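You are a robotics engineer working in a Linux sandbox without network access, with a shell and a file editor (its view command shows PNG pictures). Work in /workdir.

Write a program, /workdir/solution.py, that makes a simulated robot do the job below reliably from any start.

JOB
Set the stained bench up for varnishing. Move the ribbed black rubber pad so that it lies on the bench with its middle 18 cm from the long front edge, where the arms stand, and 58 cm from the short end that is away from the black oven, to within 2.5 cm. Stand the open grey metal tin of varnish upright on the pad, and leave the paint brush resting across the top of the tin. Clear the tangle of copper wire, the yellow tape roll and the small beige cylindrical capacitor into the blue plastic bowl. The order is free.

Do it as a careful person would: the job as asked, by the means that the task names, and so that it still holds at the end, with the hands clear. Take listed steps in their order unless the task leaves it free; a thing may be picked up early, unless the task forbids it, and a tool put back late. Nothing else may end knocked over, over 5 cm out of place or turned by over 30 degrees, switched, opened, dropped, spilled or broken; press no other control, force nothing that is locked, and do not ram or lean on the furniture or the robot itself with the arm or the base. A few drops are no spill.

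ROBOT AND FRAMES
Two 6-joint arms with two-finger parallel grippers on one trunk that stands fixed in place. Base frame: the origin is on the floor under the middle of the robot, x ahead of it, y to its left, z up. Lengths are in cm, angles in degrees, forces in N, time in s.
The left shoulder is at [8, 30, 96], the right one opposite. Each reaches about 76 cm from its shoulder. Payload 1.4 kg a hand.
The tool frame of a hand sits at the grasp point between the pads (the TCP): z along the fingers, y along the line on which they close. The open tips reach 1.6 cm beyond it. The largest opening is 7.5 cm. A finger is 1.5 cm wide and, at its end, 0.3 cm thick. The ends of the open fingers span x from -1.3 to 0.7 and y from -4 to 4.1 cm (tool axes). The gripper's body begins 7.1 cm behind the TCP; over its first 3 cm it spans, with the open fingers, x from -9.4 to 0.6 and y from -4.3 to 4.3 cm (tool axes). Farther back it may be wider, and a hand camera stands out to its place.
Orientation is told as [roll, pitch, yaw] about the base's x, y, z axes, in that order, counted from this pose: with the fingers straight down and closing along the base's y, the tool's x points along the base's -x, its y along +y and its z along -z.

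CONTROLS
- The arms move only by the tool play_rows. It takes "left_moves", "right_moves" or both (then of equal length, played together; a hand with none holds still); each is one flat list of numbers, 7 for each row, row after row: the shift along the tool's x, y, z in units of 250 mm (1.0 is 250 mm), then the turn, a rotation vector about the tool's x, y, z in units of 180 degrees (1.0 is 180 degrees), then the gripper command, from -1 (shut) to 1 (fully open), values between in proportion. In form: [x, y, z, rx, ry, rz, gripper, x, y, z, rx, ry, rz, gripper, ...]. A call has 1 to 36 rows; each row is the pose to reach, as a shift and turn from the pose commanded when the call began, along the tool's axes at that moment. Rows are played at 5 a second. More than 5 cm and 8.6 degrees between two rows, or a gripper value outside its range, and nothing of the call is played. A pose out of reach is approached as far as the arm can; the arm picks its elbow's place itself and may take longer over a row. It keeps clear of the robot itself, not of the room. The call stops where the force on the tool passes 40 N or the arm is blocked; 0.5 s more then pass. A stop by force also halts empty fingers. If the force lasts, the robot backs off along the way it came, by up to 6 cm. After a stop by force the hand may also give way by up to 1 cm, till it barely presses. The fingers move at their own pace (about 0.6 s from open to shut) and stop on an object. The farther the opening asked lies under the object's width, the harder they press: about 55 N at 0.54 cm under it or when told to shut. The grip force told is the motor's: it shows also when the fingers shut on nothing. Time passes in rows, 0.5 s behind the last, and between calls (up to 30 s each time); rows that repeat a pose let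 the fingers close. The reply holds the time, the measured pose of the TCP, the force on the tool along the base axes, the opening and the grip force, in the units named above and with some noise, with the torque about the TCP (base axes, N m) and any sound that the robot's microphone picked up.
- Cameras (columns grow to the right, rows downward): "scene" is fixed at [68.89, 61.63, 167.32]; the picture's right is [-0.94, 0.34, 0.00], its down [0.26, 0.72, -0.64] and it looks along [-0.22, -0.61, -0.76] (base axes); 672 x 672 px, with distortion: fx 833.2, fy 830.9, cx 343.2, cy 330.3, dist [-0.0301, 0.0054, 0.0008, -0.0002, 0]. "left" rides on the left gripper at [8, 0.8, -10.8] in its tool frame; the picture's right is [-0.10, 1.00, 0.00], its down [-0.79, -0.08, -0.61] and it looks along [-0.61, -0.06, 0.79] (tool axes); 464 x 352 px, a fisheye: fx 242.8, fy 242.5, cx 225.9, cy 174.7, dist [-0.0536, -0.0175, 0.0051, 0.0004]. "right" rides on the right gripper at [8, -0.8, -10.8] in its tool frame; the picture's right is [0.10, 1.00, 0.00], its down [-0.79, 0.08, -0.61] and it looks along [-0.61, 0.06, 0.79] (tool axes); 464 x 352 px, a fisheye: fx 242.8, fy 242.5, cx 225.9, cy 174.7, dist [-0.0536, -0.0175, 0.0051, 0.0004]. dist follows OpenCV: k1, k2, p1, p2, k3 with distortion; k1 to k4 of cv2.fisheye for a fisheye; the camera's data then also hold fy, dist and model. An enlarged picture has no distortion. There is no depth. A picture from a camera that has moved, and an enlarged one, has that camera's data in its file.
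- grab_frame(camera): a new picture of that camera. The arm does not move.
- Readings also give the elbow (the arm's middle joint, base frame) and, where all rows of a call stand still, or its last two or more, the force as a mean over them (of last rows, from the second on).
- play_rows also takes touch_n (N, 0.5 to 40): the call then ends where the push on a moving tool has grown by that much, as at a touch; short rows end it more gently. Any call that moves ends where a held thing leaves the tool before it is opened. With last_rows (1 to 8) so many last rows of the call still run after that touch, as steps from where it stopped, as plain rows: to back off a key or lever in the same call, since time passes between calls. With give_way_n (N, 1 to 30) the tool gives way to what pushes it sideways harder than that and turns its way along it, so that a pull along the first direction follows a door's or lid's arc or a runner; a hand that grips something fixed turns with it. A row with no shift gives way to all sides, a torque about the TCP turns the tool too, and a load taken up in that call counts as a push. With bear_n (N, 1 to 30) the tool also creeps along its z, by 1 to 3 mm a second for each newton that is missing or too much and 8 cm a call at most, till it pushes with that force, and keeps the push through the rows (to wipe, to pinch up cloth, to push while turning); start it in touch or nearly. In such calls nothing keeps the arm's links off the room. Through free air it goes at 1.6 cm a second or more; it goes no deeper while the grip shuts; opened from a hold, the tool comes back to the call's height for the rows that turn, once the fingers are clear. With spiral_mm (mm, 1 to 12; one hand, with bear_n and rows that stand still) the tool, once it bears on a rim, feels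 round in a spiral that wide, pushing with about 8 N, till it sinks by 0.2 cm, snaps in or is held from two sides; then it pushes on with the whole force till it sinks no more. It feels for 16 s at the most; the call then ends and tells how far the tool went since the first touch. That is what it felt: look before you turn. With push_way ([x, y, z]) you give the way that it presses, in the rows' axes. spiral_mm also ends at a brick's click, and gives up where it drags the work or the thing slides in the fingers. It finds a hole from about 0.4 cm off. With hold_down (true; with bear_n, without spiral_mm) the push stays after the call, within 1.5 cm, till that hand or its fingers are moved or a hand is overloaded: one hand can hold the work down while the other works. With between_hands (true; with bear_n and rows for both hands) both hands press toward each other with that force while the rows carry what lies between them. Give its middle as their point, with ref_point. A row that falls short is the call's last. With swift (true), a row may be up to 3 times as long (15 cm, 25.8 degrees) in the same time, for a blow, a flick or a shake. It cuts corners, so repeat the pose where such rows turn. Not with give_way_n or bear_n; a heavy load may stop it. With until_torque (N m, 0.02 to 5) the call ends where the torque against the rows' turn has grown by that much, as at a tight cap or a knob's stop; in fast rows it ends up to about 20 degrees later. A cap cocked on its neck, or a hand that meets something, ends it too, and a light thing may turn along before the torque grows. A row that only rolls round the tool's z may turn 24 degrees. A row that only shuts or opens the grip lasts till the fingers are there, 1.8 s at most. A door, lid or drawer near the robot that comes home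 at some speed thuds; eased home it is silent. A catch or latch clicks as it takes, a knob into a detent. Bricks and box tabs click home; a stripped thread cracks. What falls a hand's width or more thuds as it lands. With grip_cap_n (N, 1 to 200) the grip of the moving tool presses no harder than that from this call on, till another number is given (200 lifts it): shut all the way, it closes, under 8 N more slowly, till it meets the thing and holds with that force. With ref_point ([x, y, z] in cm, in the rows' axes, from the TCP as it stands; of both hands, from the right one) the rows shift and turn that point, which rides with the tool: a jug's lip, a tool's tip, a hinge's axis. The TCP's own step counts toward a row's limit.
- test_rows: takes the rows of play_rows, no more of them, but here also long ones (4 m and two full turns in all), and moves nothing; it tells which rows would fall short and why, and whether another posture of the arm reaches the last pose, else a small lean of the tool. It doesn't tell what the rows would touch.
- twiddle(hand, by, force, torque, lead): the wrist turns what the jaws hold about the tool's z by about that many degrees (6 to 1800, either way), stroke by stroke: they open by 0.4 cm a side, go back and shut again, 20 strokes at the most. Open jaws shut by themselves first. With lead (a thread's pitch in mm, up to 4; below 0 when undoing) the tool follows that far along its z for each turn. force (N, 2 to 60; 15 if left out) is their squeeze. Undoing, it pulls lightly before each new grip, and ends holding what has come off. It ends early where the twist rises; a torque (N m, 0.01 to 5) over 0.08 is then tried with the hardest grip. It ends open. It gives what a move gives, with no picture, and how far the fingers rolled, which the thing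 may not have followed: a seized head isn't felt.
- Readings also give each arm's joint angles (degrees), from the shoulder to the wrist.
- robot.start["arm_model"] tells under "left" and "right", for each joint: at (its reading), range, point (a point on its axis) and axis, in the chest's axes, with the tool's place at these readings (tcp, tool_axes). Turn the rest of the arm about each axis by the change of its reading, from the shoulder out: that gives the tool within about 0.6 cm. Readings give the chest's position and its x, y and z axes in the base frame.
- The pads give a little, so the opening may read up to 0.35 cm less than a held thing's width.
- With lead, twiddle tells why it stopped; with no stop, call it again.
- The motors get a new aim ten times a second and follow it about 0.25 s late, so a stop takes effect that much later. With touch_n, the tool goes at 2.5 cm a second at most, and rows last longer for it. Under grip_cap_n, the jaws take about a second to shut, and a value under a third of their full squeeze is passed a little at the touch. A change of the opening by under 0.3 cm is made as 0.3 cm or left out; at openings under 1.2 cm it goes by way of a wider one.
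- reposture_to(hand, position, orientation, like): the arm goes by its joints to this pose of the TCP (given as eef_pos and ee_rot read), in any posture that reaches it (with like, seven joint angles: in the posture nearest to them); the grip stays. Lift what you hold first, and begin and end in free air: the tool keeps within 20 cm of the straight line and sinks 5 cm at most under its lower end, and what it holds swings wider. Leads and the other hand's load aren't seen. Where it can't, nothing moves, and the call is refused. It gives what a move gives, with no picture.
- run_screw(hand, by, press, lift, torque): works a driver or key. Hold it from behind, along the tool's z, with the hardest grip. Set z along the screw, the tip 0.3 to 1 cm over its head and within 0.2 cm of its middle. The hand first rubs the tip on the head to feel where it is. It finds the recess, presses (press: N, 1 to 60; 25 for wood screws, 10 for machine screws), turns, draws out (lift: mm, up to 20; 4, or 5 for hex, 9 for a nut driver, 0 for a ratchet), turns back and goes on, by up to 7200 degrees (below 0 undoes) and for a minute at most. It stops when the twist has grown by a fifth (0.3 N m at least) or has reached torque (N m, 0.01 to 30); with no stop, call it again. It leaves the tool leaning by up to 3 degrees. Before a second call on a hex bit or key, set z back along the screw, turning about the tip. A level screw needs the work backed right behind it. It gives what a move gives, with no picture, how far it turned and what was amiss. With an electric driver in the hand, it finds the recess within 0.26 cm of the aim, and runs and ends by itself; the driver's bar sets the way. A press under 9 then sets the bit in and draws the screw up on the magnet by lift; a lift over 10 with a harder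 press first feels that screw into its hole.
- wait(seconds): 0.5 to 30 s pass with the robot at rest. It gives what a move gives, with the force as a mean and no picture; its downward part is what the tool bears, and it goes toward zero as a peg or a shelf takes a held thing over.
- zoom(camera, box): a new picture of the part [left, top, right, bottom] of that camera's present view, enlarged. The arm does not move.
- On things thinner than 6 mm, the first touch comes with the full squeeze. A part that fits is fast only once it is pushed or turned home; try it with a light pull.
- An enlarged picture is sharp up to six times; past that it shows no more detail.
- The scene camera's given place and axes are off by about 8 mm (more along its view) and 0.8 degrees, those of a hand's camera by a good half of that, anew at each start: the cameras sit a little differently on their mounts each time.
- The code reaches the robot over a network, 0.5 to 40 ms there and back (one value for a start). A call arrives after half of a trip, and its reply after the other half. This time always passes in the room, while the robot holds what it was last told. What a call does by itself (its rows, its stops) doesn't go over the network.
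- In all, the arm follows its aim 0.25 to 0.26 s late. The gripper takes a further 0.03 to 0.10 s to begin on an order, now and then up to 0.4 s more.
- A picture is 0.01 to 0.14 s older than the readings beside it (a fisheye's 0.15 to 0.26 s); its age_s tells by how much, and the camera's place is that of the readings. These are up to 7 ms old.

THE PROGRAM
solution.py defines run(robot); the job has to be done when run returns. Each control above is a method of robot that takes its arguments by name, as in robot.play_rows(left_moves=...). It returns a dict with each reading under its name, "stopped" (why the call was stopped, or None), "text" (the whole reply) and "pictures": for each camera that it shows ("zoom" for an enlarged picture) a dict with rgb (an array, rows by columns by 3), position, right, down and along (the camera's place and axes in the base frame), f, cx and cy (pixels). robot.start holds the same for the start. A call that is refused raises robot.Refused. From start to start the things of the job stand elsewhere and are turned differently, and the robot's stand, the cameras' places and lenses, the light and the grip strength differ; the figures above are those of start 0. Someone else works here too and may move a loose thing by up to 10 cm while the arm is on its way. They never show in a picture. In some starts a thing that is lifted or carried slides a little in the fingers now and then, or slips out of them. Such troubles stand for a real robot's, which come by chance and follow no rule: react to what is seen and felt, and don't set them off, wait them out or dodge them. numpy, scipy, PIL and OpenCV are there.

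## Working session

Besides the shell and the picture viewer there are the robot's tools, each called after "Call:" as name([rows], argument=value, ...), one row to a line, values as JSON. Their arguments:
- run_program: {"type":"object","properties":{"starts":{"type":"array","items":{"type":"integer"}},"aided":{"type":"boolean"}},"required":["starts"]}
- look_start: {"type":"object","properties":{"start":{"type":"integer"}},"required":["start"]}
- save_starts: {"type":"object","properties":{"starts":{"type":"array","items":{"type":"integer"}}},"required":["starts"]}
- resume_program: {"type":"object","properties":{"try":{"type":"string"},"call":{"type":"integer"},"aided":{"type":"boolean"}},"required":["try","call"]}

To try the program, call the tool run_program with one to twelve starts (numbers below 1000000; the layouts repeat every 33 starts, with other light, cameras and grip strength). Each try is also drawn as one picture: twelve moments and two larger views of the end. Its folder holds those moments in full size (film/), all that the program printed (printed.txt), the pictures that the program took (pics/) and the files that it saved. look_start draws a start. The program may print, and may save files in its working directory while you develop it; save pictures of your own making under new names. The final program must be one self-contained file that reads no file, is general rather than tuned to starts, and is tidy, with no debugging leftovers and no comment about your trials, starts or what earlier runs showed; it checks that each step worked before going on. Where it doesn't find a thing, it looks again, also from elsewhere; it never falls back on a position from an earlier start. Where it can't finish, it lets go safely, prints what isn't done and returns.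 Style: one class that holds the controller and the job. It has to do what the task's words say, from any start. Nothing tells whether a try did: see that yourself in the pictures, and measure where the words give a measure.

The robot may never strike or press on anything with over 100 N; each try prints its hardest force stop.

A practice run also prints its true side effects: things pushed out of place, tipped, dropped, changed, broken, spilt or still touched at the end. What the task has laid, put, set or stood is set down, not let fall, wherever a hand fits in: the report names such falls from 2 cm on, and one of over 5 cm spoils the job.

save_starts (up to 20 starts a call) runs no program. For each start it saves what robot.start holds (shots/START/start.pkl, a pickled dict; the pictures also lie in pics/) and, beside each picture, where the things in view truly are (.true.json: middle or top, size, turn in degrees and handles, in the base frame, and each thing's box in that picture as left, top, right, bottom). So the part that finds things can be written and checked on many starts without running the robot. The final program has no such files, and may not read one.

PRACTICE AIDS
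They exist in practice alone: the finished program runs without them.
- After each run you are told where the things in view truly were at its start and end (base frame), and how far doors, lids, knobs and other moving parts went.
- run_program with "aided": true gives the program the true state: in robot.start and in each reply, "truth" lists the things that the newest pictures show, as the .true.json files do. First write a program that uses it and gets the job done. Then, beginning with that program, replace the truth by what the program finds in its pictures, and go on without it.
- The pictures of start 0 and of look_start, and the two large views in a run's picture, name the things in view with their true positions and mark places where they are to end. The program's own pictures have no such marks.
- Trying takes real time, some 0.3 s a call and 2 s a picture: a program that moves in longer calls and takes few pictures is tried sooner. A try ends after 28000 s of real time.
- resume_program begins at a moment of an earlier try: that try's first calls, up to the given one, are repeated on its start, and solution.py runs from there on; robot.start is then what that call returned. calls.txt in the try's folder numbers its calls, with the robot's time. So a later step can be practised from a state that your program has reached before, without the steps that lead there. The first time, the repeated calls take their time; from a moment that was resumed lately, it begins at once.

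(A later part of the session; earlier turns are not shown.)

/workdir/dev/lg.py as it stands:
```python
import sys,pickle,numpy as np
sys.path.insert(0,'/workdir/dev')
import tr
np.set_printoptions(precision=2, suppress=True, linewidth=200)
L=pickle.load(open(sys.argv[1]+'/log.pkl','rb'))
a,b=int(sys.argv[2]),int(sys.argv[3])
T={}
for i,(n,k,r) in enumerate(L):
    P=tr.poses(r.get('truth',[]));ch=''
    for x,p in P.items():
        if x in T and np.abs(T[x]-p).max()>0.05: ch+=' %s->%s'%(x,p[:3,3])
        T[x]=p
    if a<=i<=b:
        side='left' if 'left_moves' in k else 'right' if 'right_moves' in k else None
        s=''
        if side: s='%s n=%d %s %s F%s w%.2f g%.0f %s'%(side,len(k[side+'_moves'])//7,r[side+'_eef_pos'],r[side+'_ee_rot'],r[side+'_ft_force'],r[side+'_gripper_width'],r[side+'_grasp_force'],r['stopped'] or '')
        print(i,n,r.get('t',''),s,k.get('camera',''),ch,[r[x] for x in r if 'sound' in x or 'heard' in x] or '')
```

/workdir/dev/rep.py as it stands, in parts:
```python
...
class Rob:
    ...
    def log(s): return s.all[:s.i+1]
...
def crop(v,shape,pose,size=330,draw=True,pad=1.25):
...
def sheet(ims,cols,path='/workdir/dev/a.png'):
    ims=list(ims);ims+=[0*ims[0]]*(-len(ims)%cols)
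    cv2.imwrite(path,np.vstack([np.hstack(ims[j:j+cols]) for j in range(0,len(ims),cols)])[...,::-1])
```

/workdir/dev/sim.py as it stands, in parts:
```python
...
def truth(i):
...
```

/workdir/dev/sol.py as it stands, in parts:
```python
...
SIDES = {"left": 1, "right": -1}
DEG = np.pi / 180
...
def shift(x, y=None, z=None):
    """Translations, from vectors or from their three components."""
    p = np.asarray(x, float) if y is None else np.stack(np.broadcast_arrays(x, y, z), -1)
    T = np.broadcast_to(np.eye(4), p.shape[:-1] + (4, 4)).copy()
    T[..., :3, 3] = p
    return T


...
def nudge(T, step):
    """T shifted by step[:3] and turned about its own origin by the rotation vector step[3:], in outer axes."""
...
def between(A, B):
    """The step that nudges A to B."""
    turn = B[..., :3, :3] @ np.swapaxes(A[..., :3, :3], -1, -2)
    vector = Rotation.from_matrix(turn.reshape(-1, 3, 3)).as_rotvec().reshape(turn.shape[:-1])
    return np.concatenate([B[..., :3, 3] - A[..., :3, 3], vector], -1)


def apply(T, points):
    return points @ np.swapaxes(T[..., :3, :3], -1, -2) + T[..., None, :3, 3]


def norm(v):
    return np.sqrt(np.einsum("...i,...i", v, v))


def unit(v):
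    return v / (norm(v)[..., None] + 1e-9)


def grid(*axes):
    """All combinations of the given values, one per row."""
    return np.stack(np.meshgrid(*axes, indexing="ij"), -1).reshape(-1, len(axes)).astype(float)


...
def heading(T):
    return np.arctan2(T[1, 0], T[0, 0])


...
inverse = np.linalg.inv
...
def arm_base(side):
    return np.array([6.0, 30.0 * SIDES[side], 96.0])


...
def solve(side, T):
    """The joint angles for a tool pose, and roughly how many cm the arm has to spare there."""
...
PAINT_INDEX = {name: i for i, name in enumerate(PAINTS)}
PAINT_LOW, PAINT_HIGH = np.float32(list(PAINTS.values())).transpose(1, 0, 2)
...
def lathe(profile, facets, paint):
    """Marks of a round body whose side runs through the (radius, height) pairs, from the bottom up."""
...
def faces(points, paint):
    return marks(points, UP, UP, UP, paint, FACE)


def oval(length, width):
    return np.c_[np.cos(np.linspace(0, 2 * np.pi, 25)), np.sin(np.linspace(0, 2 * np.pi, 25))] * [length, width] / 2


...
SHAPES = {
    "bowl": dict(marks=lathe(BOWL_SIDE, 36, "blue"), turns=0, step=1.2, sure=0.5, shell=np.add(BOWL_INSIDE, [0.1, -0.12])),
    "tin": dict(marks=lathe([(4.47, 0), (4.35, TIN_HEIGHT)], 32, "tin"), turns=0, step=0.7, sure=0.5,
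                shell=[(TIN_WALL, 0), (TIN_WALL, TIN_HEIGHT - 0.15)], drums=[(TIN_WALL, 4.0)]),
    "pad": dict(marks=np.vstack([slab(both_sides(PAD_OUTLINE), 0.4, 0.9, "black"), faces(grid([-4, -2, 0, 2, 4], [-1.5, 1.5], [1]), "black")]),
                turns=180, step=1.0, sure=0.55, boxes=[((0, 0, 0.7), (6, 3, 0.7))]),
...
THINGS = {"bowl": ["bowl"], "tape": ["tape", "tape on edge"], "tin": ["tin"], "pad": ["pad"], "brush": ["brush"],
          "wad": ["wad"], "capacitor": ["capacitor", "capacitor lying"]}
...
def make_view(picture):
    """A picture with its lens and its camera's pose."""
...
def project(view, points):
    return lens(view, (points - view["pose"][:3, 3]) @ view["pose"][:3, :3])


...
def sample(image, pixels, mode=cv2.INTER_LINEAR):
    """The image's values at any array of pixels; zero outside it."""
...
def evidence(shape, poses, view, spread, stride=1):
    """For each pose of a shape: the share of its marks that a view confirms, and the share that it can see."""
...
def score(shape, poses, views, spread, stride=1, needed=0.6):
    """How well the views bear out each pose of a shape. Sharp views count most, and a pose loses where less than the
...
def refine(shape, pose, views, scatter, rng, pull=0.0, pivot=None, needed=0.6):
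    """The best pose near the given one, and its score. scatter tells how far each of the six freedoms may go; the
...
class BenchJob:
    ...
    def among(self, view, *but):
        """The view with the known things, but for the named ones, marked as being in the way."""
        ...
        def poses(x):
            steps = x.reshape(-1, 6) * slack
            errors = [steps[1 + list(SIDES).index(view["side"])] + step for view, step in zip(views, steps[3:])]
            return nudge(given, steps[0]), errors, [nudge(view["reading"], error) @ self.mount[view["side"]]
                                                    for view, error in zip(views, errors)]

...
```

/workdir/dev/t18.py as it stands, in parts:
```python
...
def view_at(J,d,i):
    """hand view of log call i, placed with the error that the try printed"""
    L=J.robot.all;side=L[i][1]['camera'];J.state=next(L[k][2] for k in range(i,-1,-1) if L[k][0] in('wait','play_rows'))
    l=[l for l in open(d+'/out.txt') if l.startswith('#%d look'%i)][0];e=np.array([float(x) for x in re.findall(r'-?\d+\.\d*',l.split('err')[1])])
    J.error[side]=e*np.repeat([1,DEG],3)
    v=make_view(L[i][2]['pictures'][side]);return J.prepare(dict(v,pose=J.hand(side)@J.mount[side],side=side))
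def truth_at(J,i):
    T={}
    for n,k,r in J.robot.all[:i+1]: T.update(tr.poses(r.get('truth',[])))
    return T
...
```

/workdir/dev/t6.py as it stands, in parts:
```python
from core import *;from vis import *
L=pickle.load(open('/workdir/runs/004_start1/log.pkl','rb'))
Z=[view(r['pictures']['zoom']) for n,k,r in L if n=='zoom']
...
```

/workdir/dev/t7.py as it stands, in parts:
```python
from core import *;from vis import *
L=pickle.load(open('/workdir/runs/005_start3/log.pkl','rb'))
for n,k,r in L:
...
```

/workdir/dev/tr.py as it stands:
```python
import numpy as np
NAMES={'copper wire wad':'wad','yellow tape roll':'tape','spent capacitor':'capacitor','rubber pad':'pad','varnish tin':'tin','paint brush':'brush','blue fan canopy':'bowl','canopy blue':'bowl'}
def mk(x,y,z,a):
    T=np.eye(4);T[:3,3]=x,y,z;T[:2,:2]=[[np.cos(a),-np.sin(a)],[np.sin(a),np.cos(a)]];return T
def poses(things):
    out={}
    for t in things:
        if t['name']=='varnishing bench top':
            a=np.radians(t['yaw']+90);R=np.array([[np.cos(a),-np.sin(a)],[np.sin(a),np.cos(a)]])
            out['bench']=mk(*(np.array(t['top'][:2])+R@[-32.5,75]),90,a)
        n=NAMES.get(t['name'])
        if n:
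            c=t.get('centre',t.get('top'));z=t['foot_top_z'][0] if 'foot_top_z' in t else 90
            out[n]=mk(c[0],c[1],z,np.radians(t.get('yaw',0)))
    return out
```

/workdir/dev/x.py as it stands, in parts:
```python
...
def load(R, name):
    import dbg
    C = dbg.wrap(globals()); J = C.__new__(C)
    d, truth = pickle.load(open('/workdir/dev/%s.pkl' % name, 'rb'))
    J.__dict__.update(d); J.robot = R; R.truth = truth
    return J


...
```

```bash
cd /workdir && python - <<'E'
import sys;sys.path.insert(0,'dev')
from sim import *
for i in (2,7,11,12,17,30,6,25):
    T=truth(i);P=T['pad'];s=min(SIDES,key=lambda s:norm((P[:3,3]-arm_base(s))[:2]));a=(P[:3,3]-arm_base(s))[:2]
    print(i,P[:2,3],s,'%.1f'%norm(a),'rel heading %.0f'%(((heading(P)-np.arctan2(a[1],a[0]))/DEG+90)%180-90),'bench',apply(inverse(T['bench']),P[None,:3,3])[0][:2])
E
python dev/lg.py runs/020_start30 0 400 | grep -E "pad->|capacitor->" | cut -c1-200; python - <<'E'
import pickle,sys
sys.path.insert(0,'/workdir/dev');import tr
L=pickle.load(open('/workdir/runs/020_start30/log.pkl','rb'))
print(tr.poses(L[0][2]['truth'])['pad'])
E
```

```text
2 [79.5  5.2] left 77.6 rel heading 19 bench [ 44.7 -54.8]
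7 [ 79.  -20.3] right 73.6 rel heading -8 bench [ 44.2 -65.3]
11 [80.4  8.1] left 77.6 rel heading 16 bench [ 45.6 -61.9]
12 [79.8 14. ] left 75.5 rel heading 12 bench [ 40. -51.]
17 [75.2 -6.9] right 73.0 rel heading -18 bench [ 45.4 -61.9]
30 [81.1 10.3] left 77.6 rel heading 15 bench [ 46.3 -59.7]
6 [73.9  7.3] left 71.6 rel heading 18 bench [ 44.1 -57.7]
25 [71.4  3. ] left 70.8 rel heading 22 bench [ 36.6 -67. ]
76 play_rows 177.9 right n=2 [36.36, 9.47, 99.85] [1.9, -32.7, 57.2] F[0.8, 1.5, 1.4] w6.83 g0    capacitor->[43.1 13.5 90. ] 
191 play_rows 378.3 right n=8 [43.88, 15.21, 94.76] [7.1, -48.4, 13.7] F[-1.9, -2.4, -1.0] w2.48 g22    capacitor->[43.1 13.7 90. ] 
192 play_rows 380.6 right n=9 [43.61, 14.95, 96.14] [6.1, -47.7, 14.5] F[-4.6, -5.3, -4.0] w2.48 g23    capacitor->[42.9 13.3 91.3] 
193 play_rows 381.4 right n=1 [43.7, 15.1, 97.2] [6.9, -48.2, 13.9] F[-2.7, -5.0, -3.4] w2.48 g23    capacitor->[43.  13.5 92.3] 
194 play_rows 386.1 right n=16 [56.82, -11.57, 108.02] [-6.5, -45.3, 16.0] F[-12.9, -5.3, -8.5] w2.48 g23    capacitor->[ 55.5 -12.5 103.3] 
195 wait 387.2    capacitor->[ 55.5 -12.5 103.2] 
198 play_rows 390.6 right n=8 [58.92, -12.45, 104.24] [-9.0, -45.4, 17.6] F[2.4, 3.0, 4.1] w2.48 g23    capacitor->[ 57.6 -13.2  99.4] 
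199 play_rows 393.4 right n=11 [61.07, -12.39, 99.77] [-9.5, -46.2, 17.6] F[-3.3, -0.6, -0.6] w2.48 g23    capacitor->[ 59.7 -13.2  94.9] 
200 play_rows 394.1 right n=1 [61.37, -12.4, 99.05] [-9.5, -46.4, 17.6] F[-6.3, -1.9, -0.4] w2.48 g23    capacitor->[ 60.  -13.2  94.2] 
201 play_rows 396.1 right n=7 [62.24, -12.36, 97.21] [-9.9, -46.8, 18.2] F[-0.5, 0.1, 3.0] w2.48 g22    capacitor->[ 60.9 -13.1  92.4] 
202 play_rows 398.0 right n=4 [62.23, -12.35, 96.91] [-10.0, -46.8, 18.2] F[0.4, -0.1, 1.3] w4.08 g0    capacitor->[ 60.5 -12.8  90.4] 
[[-1.0000000e+00 -1.2246468e-16  0.0000000e+00  8.1100000e+01]
 [ 1.2246468e-16 -1.0000000e+00  0.0000000e+00  1.0300000e+01]
 [ 0.0000000e+00  0.0000000e+00  1.0000000e+00  9.0000000e+01]
 [ 0.0000000e+00  0.0000000e+00  0.0000000e+00  1.0000000e+00]]
```

```bash
cd /workdir && python - <<'E'
import sys;sys.path.insert(0,'dev')
from rep import *
for d in ('runs/020_start2','runs/020_start7','runs/020_start12','runs/020_start30'):
    L=pickle.load(open(d+'/log.pkl','rb'));c=0
    for i,(n,k,r) in enumerate(L):
        s=[x for x in r if 'out of reach' in x]
        if s or r.get('stopped'):
            c+=1
            if c>3: continue
            side='left' if 'left_moves' in k else 'right'
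            print(d,i,s,[r[x] for x in s],r['stopped']);
            for j in range(i-3,i+2):
                n,k,r=L[j]
                if n=='play_rows': print('   ',j,len(k.get(side+'_moves',[]))//7,np.array(k.get(side+'_moves',[0]*7)[-7:])*[25,25,25,180,180,180,1],r[side+'_eef_pos'],r[side+'_ee_rot'],r[side+'_joint angles'])
E
```

```text
runs/020_start2 365 ['left hand out of reach, approached as far as the arm can'] ["row 1 (row 1: the arm can't take that pose from this posture; short by 0.0 cm and 4.0 degrees)"] None
    362 1 [ 0.54  0.03  0.15 -0.11  0.83  0.16 -1.  ] [51.78, 1.67, 101.59] [-0.7, -40.9, -25.5] [32.5, 33.9, 0.0, 59.2, 46.2, 94.0, 5.3]
    363 1 [ 0.5   0.    0.14 -0.2   0.92  0.16 -1.  ] [51.79, 1.66, 101.56] [-0.7, -41.2, -25.4] [32.5, 33.4, 0.0, 60.1, 45.4, 93.9, 5.3]
    364 1 [ 0.49  0.01  0.12 -0.13  1.19  0.23 -1.  ] [51.72, 1.58, 101.58] [-0.6, -41.2, -25.6] [32.7, 33.4, 0.0, 60.0, 45.5, 94.0, 5.3]
    365 4 [ 0.    0.   -0.   -0.   -0.   -0.    0.77] [51.78, 1.52, 101.69] [-0.8, -41.5, -25.5] [32.7, 33.4, 0.0, 60.0, 45.3, 94.0, 5.4]
    366 22 [10.28 25.65 -1.   -0.29  1.62  0.21  0.77] [54.69, 28.67, 94.36] [0.2, -40.2, -26.2] [-2.6, 24.2, 0.0, 89.3, 29.9, 72.1, -22.7]
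runs/020_start7 2 ['right hand out of reach, approached as far as the arm can'] ['row 5 (row 5: joint 4 at its end (1 is at the shoulder); short by 0.5 cm and 0.0 degrees)'] None
    -1 20 [ 20.73   9.06  -6.79  22.88 -22.86  87.55   1.  ] [26.73, -58.34, 101.64] [-1.3, -0.5, -0.3] [-48.3, 23.9, 0.0, 67.0, 87.7, 90.5, -48.0]
    1 0 [0 0 0 0 0 0 0] [26.79, -58.54, 88.59] [-0.7, 0.0, -0.2] [-48.4, 26.2, 0.0, 93.8, 59.5, 90.4, -48.2]
    2 23 [ 20.82   9.14 -19.49  22.91 -23.    87.66   1.  ] [26.76, -58.38, 101.08] [-0.6, 0.1, -0.3] [-48.3, 24.9, 0.0, 67.1, 87.7, 90.4, -48.0]
    3 20 [ 20.82   9.11  -6.95  22.89 -23.17  87.58   1.  ] [26.8, -58.43, 101.16] [-0.8, -0.1, -0.3] [-48.3, 24.8, 0.0, 67.0, 87.6, 90.4, -48.0]
runs/020_start7 3 ['right hand out of reach, approached as far as the arm can'] ['row 1 (row 1: joint 4 at its end (1 is at the shoulder); short by 0.6 cm and 0.0 degrees)'] None
    1 0 [0 0 0 0 0 0 0] [26.79, -58.54, 88.59] [-0.7, 0.0, -0.2] [-48.4, 26.2, 0.0, 93.8, 59.5, 90.4, -48.2]
    2 23 [ 20.82   9.14 -19.49  22.91 -23.    87.66   1.  ] [26.76, -58.38, 101.08] [-0.6, 0.1, -0.3] [-48.3, 24.9, 0.0, 67.1, 87.7, 90.4, -48.0]
    3 20 [ 20.82   9.11  -6.95  22.89 -23.17  87.58   1.  ] [26.8, -58.43, 101.16] [-0.8, -0.1, -0.3] [-48.3, 24.8, 0.0, 67.0, 87.6, 90.4, -48.0]
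    4 20 [ 20.84   9.14  -6.98  22.88 -22.86  87.55   1.  ] [26.74, -58.4, 101.17] [-0.6, 0.0, -0.3] [-48.3, 24.8, 0.0, 67.0, 87.8, 90.4, -48.0]
runs/020_start7 4 ['right hand out of reach, approached as far as the arm can'] ['row 1 (row 1: joint 4 at its end (1 is at the shoulder); short by 0.5 cm and 0.0 degrees)'] None
    1 0 [0 0 0 0 0 0 0] [26.79, -58.54, 88.59] [-0.7, 0.0, -0.2] [-48.4, 26.2, 0.0, 93.8, 59.5, 90.4, -48.2]
    2 23 [ 20.82   9.14 -19.49  22.91 -23.    87.66   1.  ] [26.76, -58.38, 101.08] [-0.6, 0.1, -0.3] [-48.3, 24.9, 0.0, 67.1, 87.7, 90.4, -48.0]
    3 20 [ 20.82   9.11  -6.95  22.89 -23.17  87.58   1.  ] [26.8, -58.43, 101.16] [-0.8, -0.1, -0.3] [-48.3, 24.8, 0.0, 67.0, 87.6, 90.4, -48.0]
    4 20 [ 20.84   9.14  -6.98  22.88 -22.86  87.55   1.  ] [26.74, -58.4, 101.17] [-0.6, 0.0, -0.3] [-48.3, 24.8, 0.0, 67.0, 87.8, 90.4, -48.0]
    5 2 [-0.  0.  0.  0. -0.  0.  1.] [26.74, -58.4, 101.17] [-0.6, 0.0, -0.3] [-48.3, 24.8, 0.0, 66.9, 87.8, 90.4, -48.0]
```

```bash
cd /workdir && ls runs/ | tr '\n' ' '; for d in runs/*; do [ -f $d/out.txt ] && grep -H "track capacitor" $d/out.txt | cut -c1-110; done | head -60; python - <<'E'
import sys;sys.path.insert(0,'dev')
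from rep import *
L=pickle.load(open('runs/020_start2/log.pkl','rb'))
def rd(r,side):
    T=shift(r[side+'_eef_pos']);T[:3,:3]=Rotation.from_euler('xyz',r[side+'_ee_rot'],degrees=True).as_matrix()*[-1,1,-1];return T
a=rd(L[365][2],'right');m=np.array(L[366][1]['right_moves'][-7:-1])*np.repeat([25,np.pi],3)
print(between(a@nudge(np.eye(4),m),rd(L[366][2],'right'))*[1,1,1,57,57,57])
print(L[365][2]['text'][:900])
L=pickle.load(open('runs/020_start7/log.pkl','rb'));print([x for x in L[5][2] if 'reach' in x])
E
```

```text
003_start0 004_start1 005_start3 006_start0 007_start0 007_start23 007_start8 008_start0 009_start0 010_start0 011_start2 012_start2 013_start2 014_start2 015_start2 016_start2 017_start2 018_start2 019_start2 020_start12 020_start2 020_start30 020_start7 runs/010_start0/out.txt:#38 track capacitor 21.57 -0.10 terr [2.68 0.67 0.  ]
runs/010_start0/out.txt:#70 track capacitor 1.00 0.09 terr [-0.03  0.53  0.  ]
runs/010_start0/out.txt:#74 track capacitor 0.19 0.10 terr [0.11 0.66 0.  ]
runs/011_start2/out.txt:#94 track capacitor 0.89 0.10 terr [0.43 0.55 0.  ]
runs/011_start2/out.txt:#98 track capacitor 0.22 0.11 terr [0.64 0.63 0.  ]
runs/020_start12/out.txt:#37 track capacitor 0.98 0.03 terr [0.24 1.64 0.  ]
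runs/020_start12/out.txt:#41 track capacitor 0.59 0.03 terr [0.24 2.23 0.  ]
runs/020_start2/out.txt:#67 track capacitor 0.90 0.09 terr [0.42 0.55 0.  ]
runs/020_start2/out.txt:#71 track capacitor 0.32 0.10 terr [0.72 0.67 0.  ]
runs/020_start30/out.txt:#37 track capacitor 2.02 0.14 terr [-0.38  2.35  0.  ]
runs/020_start30/out.txt:#75 track capacitor 2.28 0.02 terr [0.51 0.25 0.  ]
runs/020_start30/out.txt:#106 track capacitor None -0.07 terr [-4.59  3.15  0.  ]
runs/020_start30/out.txt:#127 track capacitor 0.71 0.05 terr [0.61 1.26 0.  ]
runs/020_start30/out.txt:#131 track capacitor None 0.01 terr [0.61 1.26 0.  ]
runs/020_start30/out.txt:#132 track capacitor None -0.45 terr [0.61 1.26 0.  ]
runs/020_start30/out.txt:#172 track capacitor 0.92 0.12 terr [1.38 0.75 0.  ]
runs/020_start30/out.txt:#176 track capacitor 0.81 0.08 terr [2.12 1.1  0.  ]Traceback (most recent call last):
  File "<stdin>", line 6, in <module>
KeyError: 'right_moves'
```

```bash
cd /workdir && python - <<'E'
import sys;sys.path.insert(0,'dev')
from rep import *
L=pickle.load(open('runs/020_start2/log.pkl','rb'))
def rd(r,side):
    T=shift(r[side+'_eef_pos']);T[:3,:3]=Rotation.from_euler('xyz',r[side+'_ee_rot'],degrees=True).as_matrix()*[-1,1,-1];return T
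a=rd(L[365][2],'left');m=np.array(L[366][1]['left_moves'][-7:-1])*np.repeat([25,np.pi],3)
print(between(a@nudge(np.eye(4),m),rd(L[366][2],'left'))*[1,1,1,57,57,57])
print(L[365][2]['text'][:500])
L=pickle.load(open('runs/020_start7/log.pkl','rb'));print([x for x in L[5][2] if 'reach' in x])
E
cat > dev/t22.py <<'E'
# collect capacitor views (with true poses shifted by the map offset) into dev/cap.pkl
from t18 import *
out=[]
for d,idx in (('runs/010_start0',(38,70,74)),('runs/020_start2',(67,71)),('runs/020_start12',(37,41)),('runs/020_start30',(37,75,127,131,172,176)),('runs/007_start8',()),('runs/007_start23',()),('runs/004_start1',()),('runs/005_start3',())):
    try: J=load(d)
    except Exception as e: print(d,repr(e));continue
    off=np.mean([(J.things[n][1]-J.robot.truth[n])[:3,3] for n in ('tin','tape','pad')],0);print(d,off)
    P=shift(off)@J.robot.truth['capacitor']
    V=[(d,-1-k,J.among(v,'capacitor'),P) for k,v in enumerate(J.views)]
    for i in idx:
        T=truth_at(J,i);J.things={n:(n,shift(off)@T[n]) for n in THINGS if n in T};v=view_at(J,d,i)
        V.append((d,i,J.among(v,'capacitor'),J.things['capacitor'][1]))
    for d,i,v,P in V:
        if evidence('capacitor',P[None],v,.14)[1][0]>.7:
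            v={k:x for k,x in v.items() if k not in('rays','links')};v['cache']={}
            if len(v['colours'])>1000:
                c=np.clip(project(v,P[:3,3]+[0,0,2]).astype(int)-250,0,None);v['colours']=v['colours'][c[1]:c[1]+500,c[0]:c[0]+500].copy();v['free']=v['free'][c[1]:c[1]+500,c[0]:c[0]+500].copy();v['c']=v['c']-c
            out.append((d,i,v,P))
pickle.dump(out,open('dev/cap.pkl','wb'));print(len(out))
sel=[o for o in out if o[1]>=-1]
sheet([crop(v,'capacitor',P,200,draw=False,pad=1.5) for d,i,v,P in sel],7)
print([(d[5:],i) for d,i,v,P in sel])
E
python dev/t22.py 2>&1 | tail -12
```

```text
[-0.81  0.49 -1.    0.21 -0.45 -0.07]
t: 536.0
left_eef_pos: [51.78, 1.52, 101.69]
left_ee_rot: [-0.8, -41.5, -25.5]
left_ft_force: [-0.8, 0.2, -0.7]
left_mean force: [-2.36, 1.43, -1.35]
left_ft_torque: [-0.04, 0.0, 0.02]
left_gripper_width: 5.52
left_grasp_force: 0.0
left_joint angles: [32.7, 33.4, 0.0, 60.0, 45.3, 94.0, 5.4]
left_elbow: [19.91, 21.11, 118.12]
left hand out of reach, approached as far as the arm can: row 1 (row 1: the arm can't take that pose from this posture; short by 0.0 cm and 4.0 degrees)
right_eef_pos: [6.05
[]
numpy/_core/_methods.py:136: RuntimeWarning: invalid value encountered in divide
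  ret = um.true_divide(
runs/010_start0 [-0.2   0.05  0.  ]
runs/020_start2 [-0.05 -0.09  0.  ]
runs/020_start12 [0.06 0.83 0.  ]
runs/020_start30 [0.37 0.15 0.  ]
runs/007_start8 [ 0.62 -0.15  0.  ]
runs/007_start23 RuntimeError("the bench's edges could not be measured")
runs/004_start1 KeyError('scene')
runs/005_start3 KeyError('scene')
24
[('010_start0', -1), ('010_start0', 70), ('010_start0', 74), ('020_start2', -1), ('020_start2', 67), ('020_start2', 71), ('020_start12', -1), ('020_start12', 37), ('020_start12', 41), ('020_start30', -1), ('020_start30', 37), ('020_start30', 75), ('020_start30', 127), ('020_start30', 131), ('020_start30', 172), ('020_start30', 176), ('007_start8', -1)]
```

View /workdir/dev/a.png

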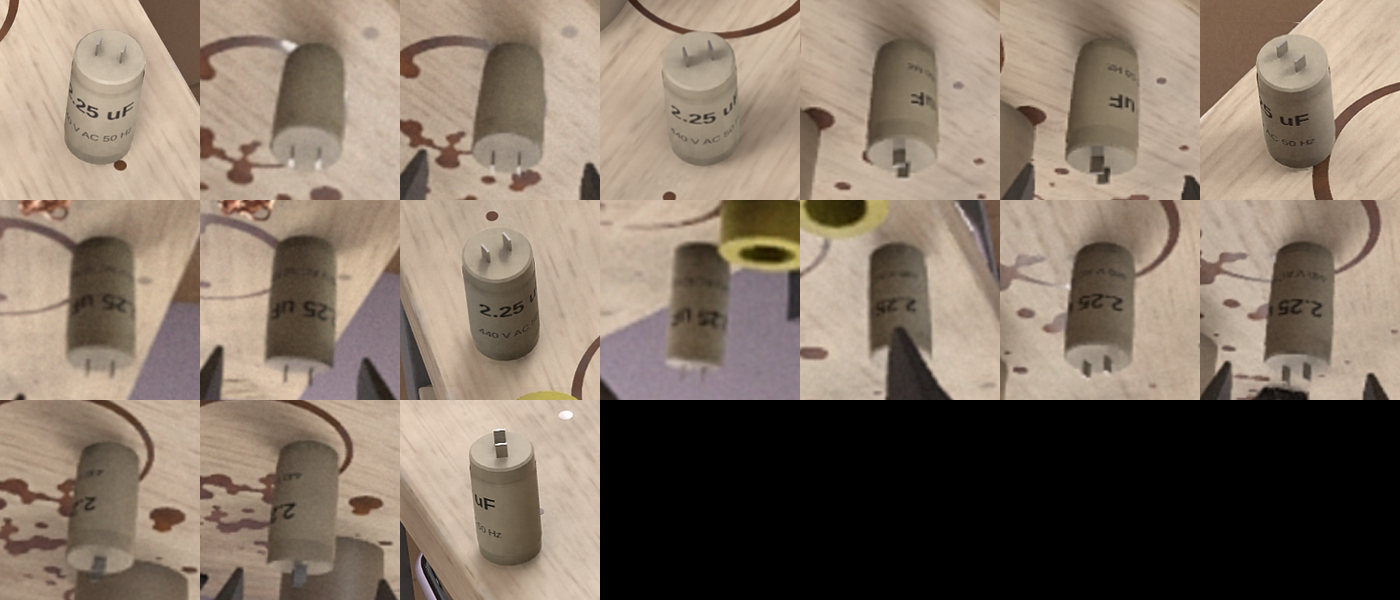

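```bash
cd /workdir && cat > dev/t23.py <<'E'
from rep import *
out=pickle.load(open('dev/cap.pkl','rb'))
for d,i,v,P in out:
    eye=apply(inverse(P),v['pose'][None,:3,3])[0];a0=np.arctan2(eye[1],eye[0])
    g=grid(a0+np.linspace(-1.0,1.0,9),np.linspace(.6,4.4,8));side=np.c_[1.4*np.cos(g[:,0]),1.4*np.sin(g[:,0]),g[:,1]]
    top=np.c_[oval(2,2),np.full(25,4.95)]
    f=lambda p:sample(v['colours'],project(v,apply(P,p)))
    ring=np.c_[oval(9,9),np.zeros(25)]
    Q,r=refine('capacitor',P,[v],[.6,.6,0,0,0,0],np.random.default_rng(0))
    print(d[5:],i,'side',np.percentile(f(side),[15,50,85],axis=0).T.round(2).tolist().__str__().replace('0000','')[:0],*np.percentile(f(side),[15,50,85],axis=0).T,'top',np.median(f(top),0),'wood',np.median(f(ring),0),'%.2f %.2f'%(score('capacitor',P[None],[v],.14)[0],r),(Q-P)[:2,3])
E
python dev/t23.py | sed 's/  */ /g'
```

```text
010_start0 -1 side [-0.33 -0.13 -0.02] [-0.02 -0.01 -0. ] [0. 0.01 0.02] top [ 0.05 -0.03 -0.01] wood [ 0.11 -0. 0. ] 0.55 0.55 [-0.25 -0.27]
010_start0 -3 side [-0.32 -0.24 -0.17] [-0.01 0.01 0.02] [0.02 0.03 0.03] top [-0.11 -0.02 0.01] wood [-0.02 0.01 0.01] 0.47 0.50 [-0.01 0.06]
010_start0 70 side [-0.72 -0.48 -0.34] [-0.01 0. 0.03] [0.01 0.06 0.08] top [-0.23 -0.02 -0.01] wood [-0.04 0.01 -0. ] 0.35 0.55 [0.14 0.66]
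010_start0 74 side [-0.73 -0.5 -0.38] [-0. 0.01 0.04] [0.02 0.06 0.09] top [-0.37 -0. -0.01] wood [-0.06 0.01 0.01] 0.36 0.59 [0.18 0.76]
020_start2 -1 side [-0.33 -0.23 -0.18] [-0.02 -0.01 -0.01] [0.01 0.02 0.03] top [-0.06 -0.03 -0. ] wood [-0.02 0. 0. ] 0.52 0.55 [ 0.09 -0.15]
020_start2 67 side [-0.79 -0.51 -0.33] [-0.01 0. 0.05] [0.06 0.07 0.09] top [-0.32 -0.01 0.04] wood [-0.01 -0. 0. ] 0.40 0.53 [0.48 0.65]
020_start2 71 side [-0.79 -0.5 -0.33] [-0. 0. 0.04] [0.06 0.08 0.1 ] top [-0.38 -0. 0.06] wood [-0.02 -0. 0.01] 0.41 0.46 [0.01 0.15]
020_start12 -1 side [-0.74 -0.63 -0.26] [-0.01 0.03 0.06] [0. 0.05 0.09] top [-0.01 -0.03 0. ] wood [0. 0.01 0.02] 0.45 0.61 [-0.2 -0.05]
020_start12 -5 side [-0.27 -0.19 -0.12] [-0.02 -0.01 0.01] [0.02 0.02 0.04] top [-0.1 -0.02 0.01] wood [-0.09 0.01 0.02] 0.37 0.46 [-0.01 -0.47]
020_start12 -6 side [-0.91 -0.72 -0.53] [-0.01 0.04 0.08] [0.05 0.07 0.09] top [-0.11 -0.03 -0.01] wood [-0.1 0.01 0.01] 0.51 0.50 [-0.17 -0.01]
020_start12 -7 side [-0.86 -0.73 -0.48] [0. 0.04 0.06] [0.03 0.06 0.09] top [-0.08 -0.03 -0.01] wood [-0.09 0.01 0. ] 0.57 0.58 [-0.06 -0.04]
020_start12 37 side [-1. -0.82 -0.53] [-0. 0.04 0.08] [0.07 0.1 0.12] top [-0.41 -0.01 0.04] wood [-0.14 0.03 0.03] 0.42 0.47 [-0.09 0.87]
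020_start12 41 side [-1. -0.84 -0.53] [0. 0.06 0.08] [0.07 0.09 0.12] top [-0.73 0.04 0.1 ] wood [-0.2 0.02 0.03] 0.42 0.47 [0.17 1.41]
020_start30 -1 side [-0.93 -0.75 -0.47] [-0.03 0.01 0.05] [0.01 0.08 0.13] top [-0.1 -0.03 0.01] wood [-0.08 -0.01 -0. ] 0.47 0.57 [0.12 0.51]
020_start30 -6 side [-0.89 -0.7 -0.51] [0.01 0.04 0.07] [0.05 0.09 0.11] top [-0.13 -0.01 0. ] wood [-0.18 0.02 0.08] 0.43 0.58 [-0.08 0.7 ]
020_start30 37 side [-0.99 -0.73 -0.51] [0.01 0.04 0.06] [0.02 0.09 0.14] top [-0.63 0.04 0.08] wood [-0.07 0. 0.01] 0.38 0.51 [ 0.26 -0.22]
020_start30 75 side [-1.03 -0.77 -0.46] [-0.03 0.03 0.07] [0.02 0.06 0.14] top [-0.84 -0.01 -0.01] wood [-0.15 -0.01 -0.01] 0.48 0.61 [0.13 0.08]
020_start30 127 side [-1.08 -0.85 -0.51] [0. 0.04 0.09] [0.04 0.08 0.12] top [-0.47 0. 0.02] wood [ 0.01 -0. 0. ] 0.36 0.51 [0.22 1. ]
020_start30 131 side [-1.04 -0.85 -0.5 ] [0. 0.04 0.09] [0.03 0.07 0.11] top [-0.6 0.01 0.02] wood [-0. 0. -0.] 0.36 0.47 [0.45 1.63]
020_start30 172 side [-0.8 -0.55 -0.4 ] [-0. 0.01 0.04] [0.03 0.05 0.08] top [-0.5 0. 0.02] wood [-0.09 0. 0.02] 0.35 0.55 [0.88 0.58]
020_start30 176 side [-0.84 -0.57 -0.42] [-0. 0.02 0.04] [0.04 0.05 0.08] top [-0.52 0.01 0.03] wood [-0.1 0.02 0.03] 0.40 0.54 [1.79 0.96]
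007_start8 -1 side [-0.72 -0.5 -0.33] [-0.02 0. 0.05] [0.03 0.07 0.11] top [ 0.03 -0.03 -0.01] wood [-0.01 -0. -0.02] 0.38 0.55 [0.38 0.27]
007_start8 -5 side [-0.76 -0.66 -0.32] [0.01 0.03 0.05] [0.04 0.08 0.1 ] top [-0.03 -0.03 0. ] wood [-0.01 0.01 0.01] 0.55 0.56 [ 0. -0.08]
007_start8 -6 side [-0.68 -0.47 -0.35] [-0. 0.03 0.04] [0.04 0.08 0.1 ] top [-1.25 -0.02 -0.12] wood [ 0.07 -0.01 -0.01] 0.42 0.54 [ 0.26 -0.58]
```

```bash
cd /workdir && cat > dev/t24.py <<'E'
from rep import *
out=pickle.load(open('dev/cap.pkl','rb'))
sel=[o for o in out if o[1] in(74,71,41,131,176) or (o[1]==-1 and '30' in o[0])]
ims=[crop(v,'capacitor',P,230,pad=1.4) for d,i,v,P in sel]
ims+=[crop(v,'capacitor',refine('capacitor',P,[v],[.6,.6,0,0,0,0],np.random.default_rng(0))[0],230,pad=1.4) for d,i,v,P in sel]
sheet(ims,len(sel));print([(d,i,(v['pose']-P)[:3,3]) for d,i,v,P in sel])
E
python dev/t24.py; python - <<'E'
import json
for t in json.load(open('/workdir/shots/30/pics/000_scene.true.json'))['things']:
    if 'capac' in t['name'] or 'oven' in t['name']: print(t)
E
```

```text
[('runs/010_start0', 74, array([-9.09, -7.27, 13.93])), ('runs/020_start2', 71, array([-10.62,  -6.75,  11.76])), ('runs/020_start12', 41, array([  1.14, -14.59,   8.66])), ('runs/020_start30', -1, array([-13.58, -60.28,  85.01])), ('runs/020_start30', 131, array([ -4.24, -13.31,  10.31])), ('runs/020_start30', 176, array([-13.57,  -4.91,   8.86]))]
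{'name': 'spent capacitor', 'centre': [38.0, 16.4, 92.7], 'size': [2.8, 2.8, 5.5], 'yaw': 16.0, 'tilt': 0, 'foot_top_z': [90.0, 95.5], 'box': [291, 268, 311, 301]}
{'name': 'drying oven door', 'centre': [53.8, -47.1, 114.4], 'handles': [[49.3, -46.7, 133.8]], 'moves': 'turns', 'axis': [0.0, -1.0, 0.0], 'pivot': [53.7, -51.0, 92.2], 'now': -0.0, 'shut_open': [0.0, 88.0], 'box': [499, 295, 690, 676]}
```

View /workdir/dev/a.png

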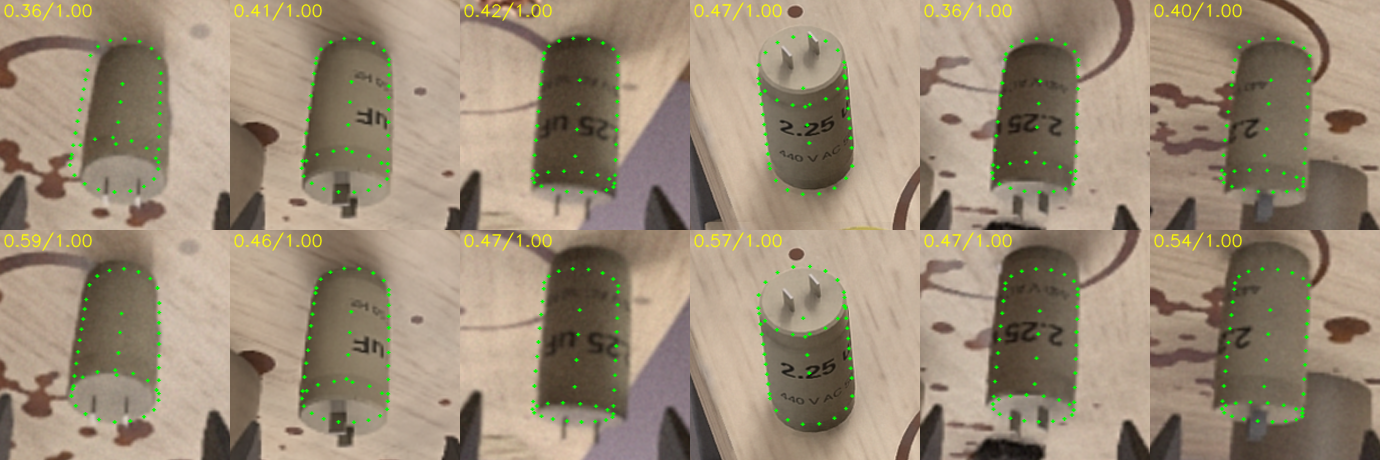

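```bash
cd /workdir && cat > dev/t25.py <<'E'
from t18 import *
out=pickle.load(open('dev/cap.pkl','rb'));I=PAINT_INDEX
def model(h,r=1.4):
    m=np.vstack([lathe([(r,0),(r,h)],16,'beige'),faces(grid([0],[0],range(1,5)),'beige')])
    return np.float32(np.random.default_rng(0).permutation(m))
for lo,hi in (((-1.2,-.06,-.03),(.15,0,.1)),((-1.2,-.04,-.01),(.15,.05,.12))):
  PAINT_LOW[I['beige']]=lo;PAINT_HIGH[I['beige']]=hi
  for h,r in ((5.3,1.4),(5.5,1.4),(5.5,1.45),(5.7,1.4)):
    SHAPES['capacitor']['marks']=model(h,r);R=[]
    for d,i,v,P in out:
        Q,s=refine('capacitor',P,[v],[.6,.6,0,0,0,0],np.random.default_rng(0));w=unit((P-v['pose'])[:2,3])
        R.append((s,(Q-P)[:2,3]@w,norm((Q-P)[:2,3])))
    R=np.array(R);print(hi,h,r,'score',np.percentile(R[:,0],[0,25,50,100]),'along',np.percentile(R[:,1],[0,25,50,75,100]),'err',np.percentile(R[:,2],[50,90,100]))
E
python dev/t25.py
```

```text
(0.15, 0, 0.1) 5.3 1.4 score [0.46 0.52 0.56 0.66] along [-0.43 -0.11  0.    0.26  0.82] err [0.27 0.43 0.85]
(0.15, 0, 0.1) 5.5 1.4 score [0.46 0.54 0.56 0.65] along [-1.74 -0.34 -0.09  0.04  0.45] err [0.24 0.45 1.75]
(0.15, 0, 0.1) 5.5 1.45 score [0.45 0.53 0.56 0.66] along [-0.43 -0.29 -0.03  0.15  0.4 ] err [0.26 0.41 0.47]
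(0.15, 0, 0.1) 5.7 1.4 score [0.44 0.51 0.55 0.65] along [-2.3  -0.54 -0.35 -0.17  0.37] err [0.38 0.83 2.3 ]
(0.15, 0.05, 0.12) 5.3 1.4 score [0.47 0.65 0.69 0.77] along [-0.41 -0.21  0.03  0.2   0.31] err [0.26 0.36 0.44]
(0.15, 0.05, 0.12) 5.5 1.4 score [0.46 0.62 0.68 0.76] along [-0.49 -0.3  -0.06  0.08  0.39] err [0.26 0.39 0.51]
(0.15, 0.05, 0.12) 5.5 1.45 score [0.47 0.62 0.66 0.75] along [-0.45 -0.23  0.05  0.17  0.34] err [0.26 0.36 0.5 ]
(0.15, 0.05, 0.12) 5.7 1.4 score [0.46 0.58 0.64 0.74] along [-2.74 -0.39 -0.26 -0.06  0.31] err [0.33 0.77 2.74]
```

```bash
cd /workdir && python - <<'E'
import sys;sys.path.insert(0,'dev')
from sim import *
A={n:[] for n in THINGS}
for i in range(33):
    T=truth(i)
    for n in THINGS: A[n].append(apply(inverse(T['bench']),T[n][None,:3,3])[0][:2]*[1,-1])
for n in A: a=np.array(A[n]);print(n,'depth',a[:,0].min(),a[:,0].max(),'length',a[:,1].min(),a[:,1].max())
print(np.array(A['bowl']).T.round())
E
grep "bench" runs/020_start12/out.txt | grep oven | head -12; cat dev/t16.py
```

```text
bowl depth 12.800000000000004 38.3 length 70.8 87.0
tape depth 1.8000000000000043 26.1 length 51.7 77.6
tin depth 15.100000000000001 40.3 length 33.0 54.0
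pad depth 22.800000000000004 46.3 length 51.0 72.9
brush depth 7.200000000000003 29.900000000000006 length 25.4 45.4
wad depth 3.6000000000000014 23.700000000000003 length 61.1 85.9
capacitor depth 1.9000000000000021 23.300000000000004 length 41.5 66.8
[[14. 33. 13. 38. 23. 22. 31. 24. 20. 20. 16. 28. 34. 25. 35. 19. 32. 34. 24. 22. 26. 33. 24. 32. 26. 21. 35. 38. 36. 22. 27. 28. 22.]
 [85. 82. 84. 76. 86. 83. 85. 86. 80. 86. 85. 75. 84. 85. 71. 86. 79. 83. 75. 82. 78. 83. 85. 81. 87. 86. 75. 83. 85. 81. 81. 81. 79.]]
#3 bench True -1 front -0.1 end -1.7 ang 0.3 oven 85.0
#3 bench True -1 front -0.1 end -1.7 ang 0.3 oven 85.0
#16 bench True -1 front 0.0 end -1.9 ang 0.3 oven 85.0
#19 bench True -1 front 0.0 end -1.7 ang 0.4 oven 85.1
#22 bench True -1 front 0.0 end -1.5 ang 0.4 oven 85.0
#25 bench True -1 front 0.0 end -1.5 ang 0.4 oven 90.0
#30 bench True -1 front 0.0 end -1.5 ang 0.4 oven 90.0
#33 bench True -1 front -0.0 end -1.5 ang 0.3 oven 90.0
#33 bench True -1 front -0.0 end 0.7 ang 0.6 oven 89.2
import sys;sys.path.insert(0,'/workdir/dev')
from rep import *
import io,contextlib
for d in sys.argv[1:]:
    J=job(d,False);f=io.StringIO()
    with contextlib.redirect_stdout(f): J.survey()
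    print(d);print('\n'.join(l for l in f.getvalue().split('\n') if 'look' not in l and 'bench' not in l))
```

```bash
cd /workdir && python - <<'E'
import sys;sys.path.insert(0,'dev')
from sim import *
import cv2
ims=[]
for i in (0,23,12):
    S=pickle.load(open(f'shots/{i}/start.pkl','rb'));im=np.array(S['pictures']['scene']['rgb']).copy();v=make_view(S['pictures']['scene']);B=truth(i)['bench']
    c=apply(B,grid([19,63],[-94.5,-140],[0,48]))
    for a,b in itertools.combinations(range(8),2):
        if bin(a^b).count('1')==1:
            p=project(v,np.linspace(c[a],c[b],20));cv2.polylines(im,[p.astype(np.int32)],False,(0,255,0),1)
    ims.append(cv2.resize(im,(520,520),interpolation=cv2.INTER_AREA))
cv2.imwrite('dev/a.png',np.hstack(ims)[...,::-1])
print([t['name'] for t in json.load(open('shots/0/pics/000_scene.true.json'))['things']])
E
```

```text
['copper wire wad', 'canopy blue', 'yellow tape roll', 'spent capacitor', 'rubber pad', 'varnishing bench top', 'varnish tin', 'paint brush', 'blue fan canopy', 'cotton rag', 'left varnishing bench drawer', 'right varnishing bench drawer', 'drying oven door']
```

View /workdir/dev/a.png

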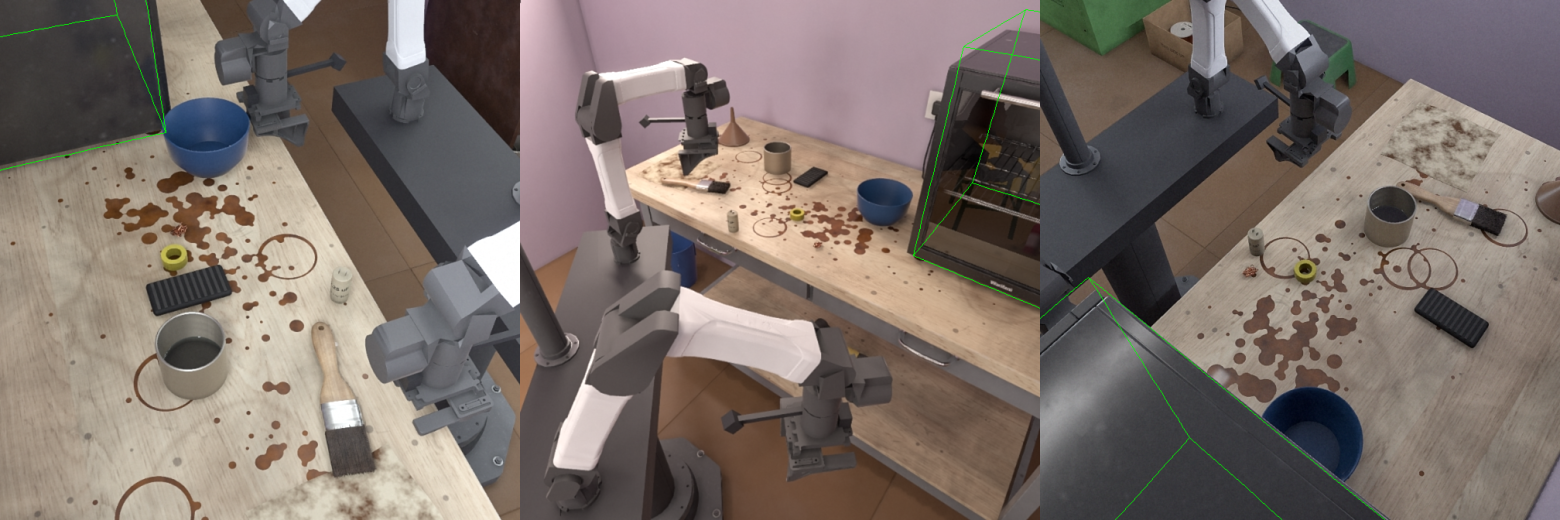

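```bash
cd /workdir && python - <<'E'
import sys;sys.path.insert(0,'dev')
from rep import *
def rd(r,side):
    T=shift(r[side+'_eef_pos']);T[:3,:3]=Rotation.from_euler('xyz',r[side+'_ee_rot'],degrees=True).as_matrix()*[-1,1,-1];return T
for d in ('runs/020_start2','runs/020_start12','runs/020_start30','runs/010_start0'):
    L=pickle.load(open(d+'/log.pkl','rb'));C={s:rd(L[0][2],s) for s in SIDES};R=[]
    for i,(n,k,r) in enumerate(L):
        if n!='play_rows': continue
        side='left' if 'left_moves' in k else 'right';m=np.array(k[side+'_moves']).reshape(-1,7)
        C[side]=C[side]@nudge(np.eye(4),m[-1,:6]*np.repeat([25,np.pi],3));e=between(C[side],rd(r,side))
        sh=bool([x for x in r if 'out of reach' in x]) or bool(r['stopped'])
        R.append((i,norm(e[:3]),norm(e[3:])/DEG,sh,np.abs(m[:,:6]).max()<1e-6,solve(side,C[side])[1]))
        if sh: C[side]=rd(r,side)
    R=np.array(R);print(d,np.percentile(R[:,1],[50,90]),np.percentile(R[:,2],[50,90]));print(R[np.argsort(-R[:,2])[:6]])
E
```

```text
runs/020_start2 [0.58 1.96] [0.7  3.09]
[[203.     4.59   7.86   0.     0.     3.94]
 [191.     4.02   7.39   0.     0.     3.91]
 [228.     4.1    7.32   0.     0.     8.65]
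 [165.     4.17   7.2    0.     0.     4.04]
 [217.     3.9    7.02   0.     0.     8.09]
 [153.     3.63   6.59   0.     0.     4.24]]
runs/020_start12 [0.63 1.44] [0.74 2.33]
[[396.     4.02   7.07   0.     0.     5.64]
 [408.     3.85   6.89   0.     0.     7.65]
 [384.     3.65   6.59   0.     0.     5.58]
 [420.     3.73   6.29   0.     0.     7.68]
 [395.     3.8    5.95   0.     0.     3.26]
 [407.     3.6    5.8    0.     0.     2.99]]
runs/020_start30 [0.45 0.94] [0.61 1.14]
[[54.    2.51  2.03  0.    1.    4.6 ]
 [87.    1.    1.44  0.    1.    6.62]
 [53.    2.73  1.43  0.    0.    4.6 ]
 [14.    0.76  1.4   0.    0.    1.84]
 [57.    1.44  1.35  0.    0.    3.5 ]
 [60.    0.51  1.27  0.    0.    0.65]]
runs/010_start0 [0.62 1.35] [0.72 2.45]
[[304.    17.33  23.56   1.     0.    16.37]
 [246.     5.18  10.63   0.     0.    12.87]
 [245.     4.82   9.83   0.     0.    12.25]
 [247.     4.69   9.61   0.     1.    12.87]
 [244.     3.7    7.14   0.     0.    12.19]
 [276.     2.11   3.59   0.     0.     7.17]]
```

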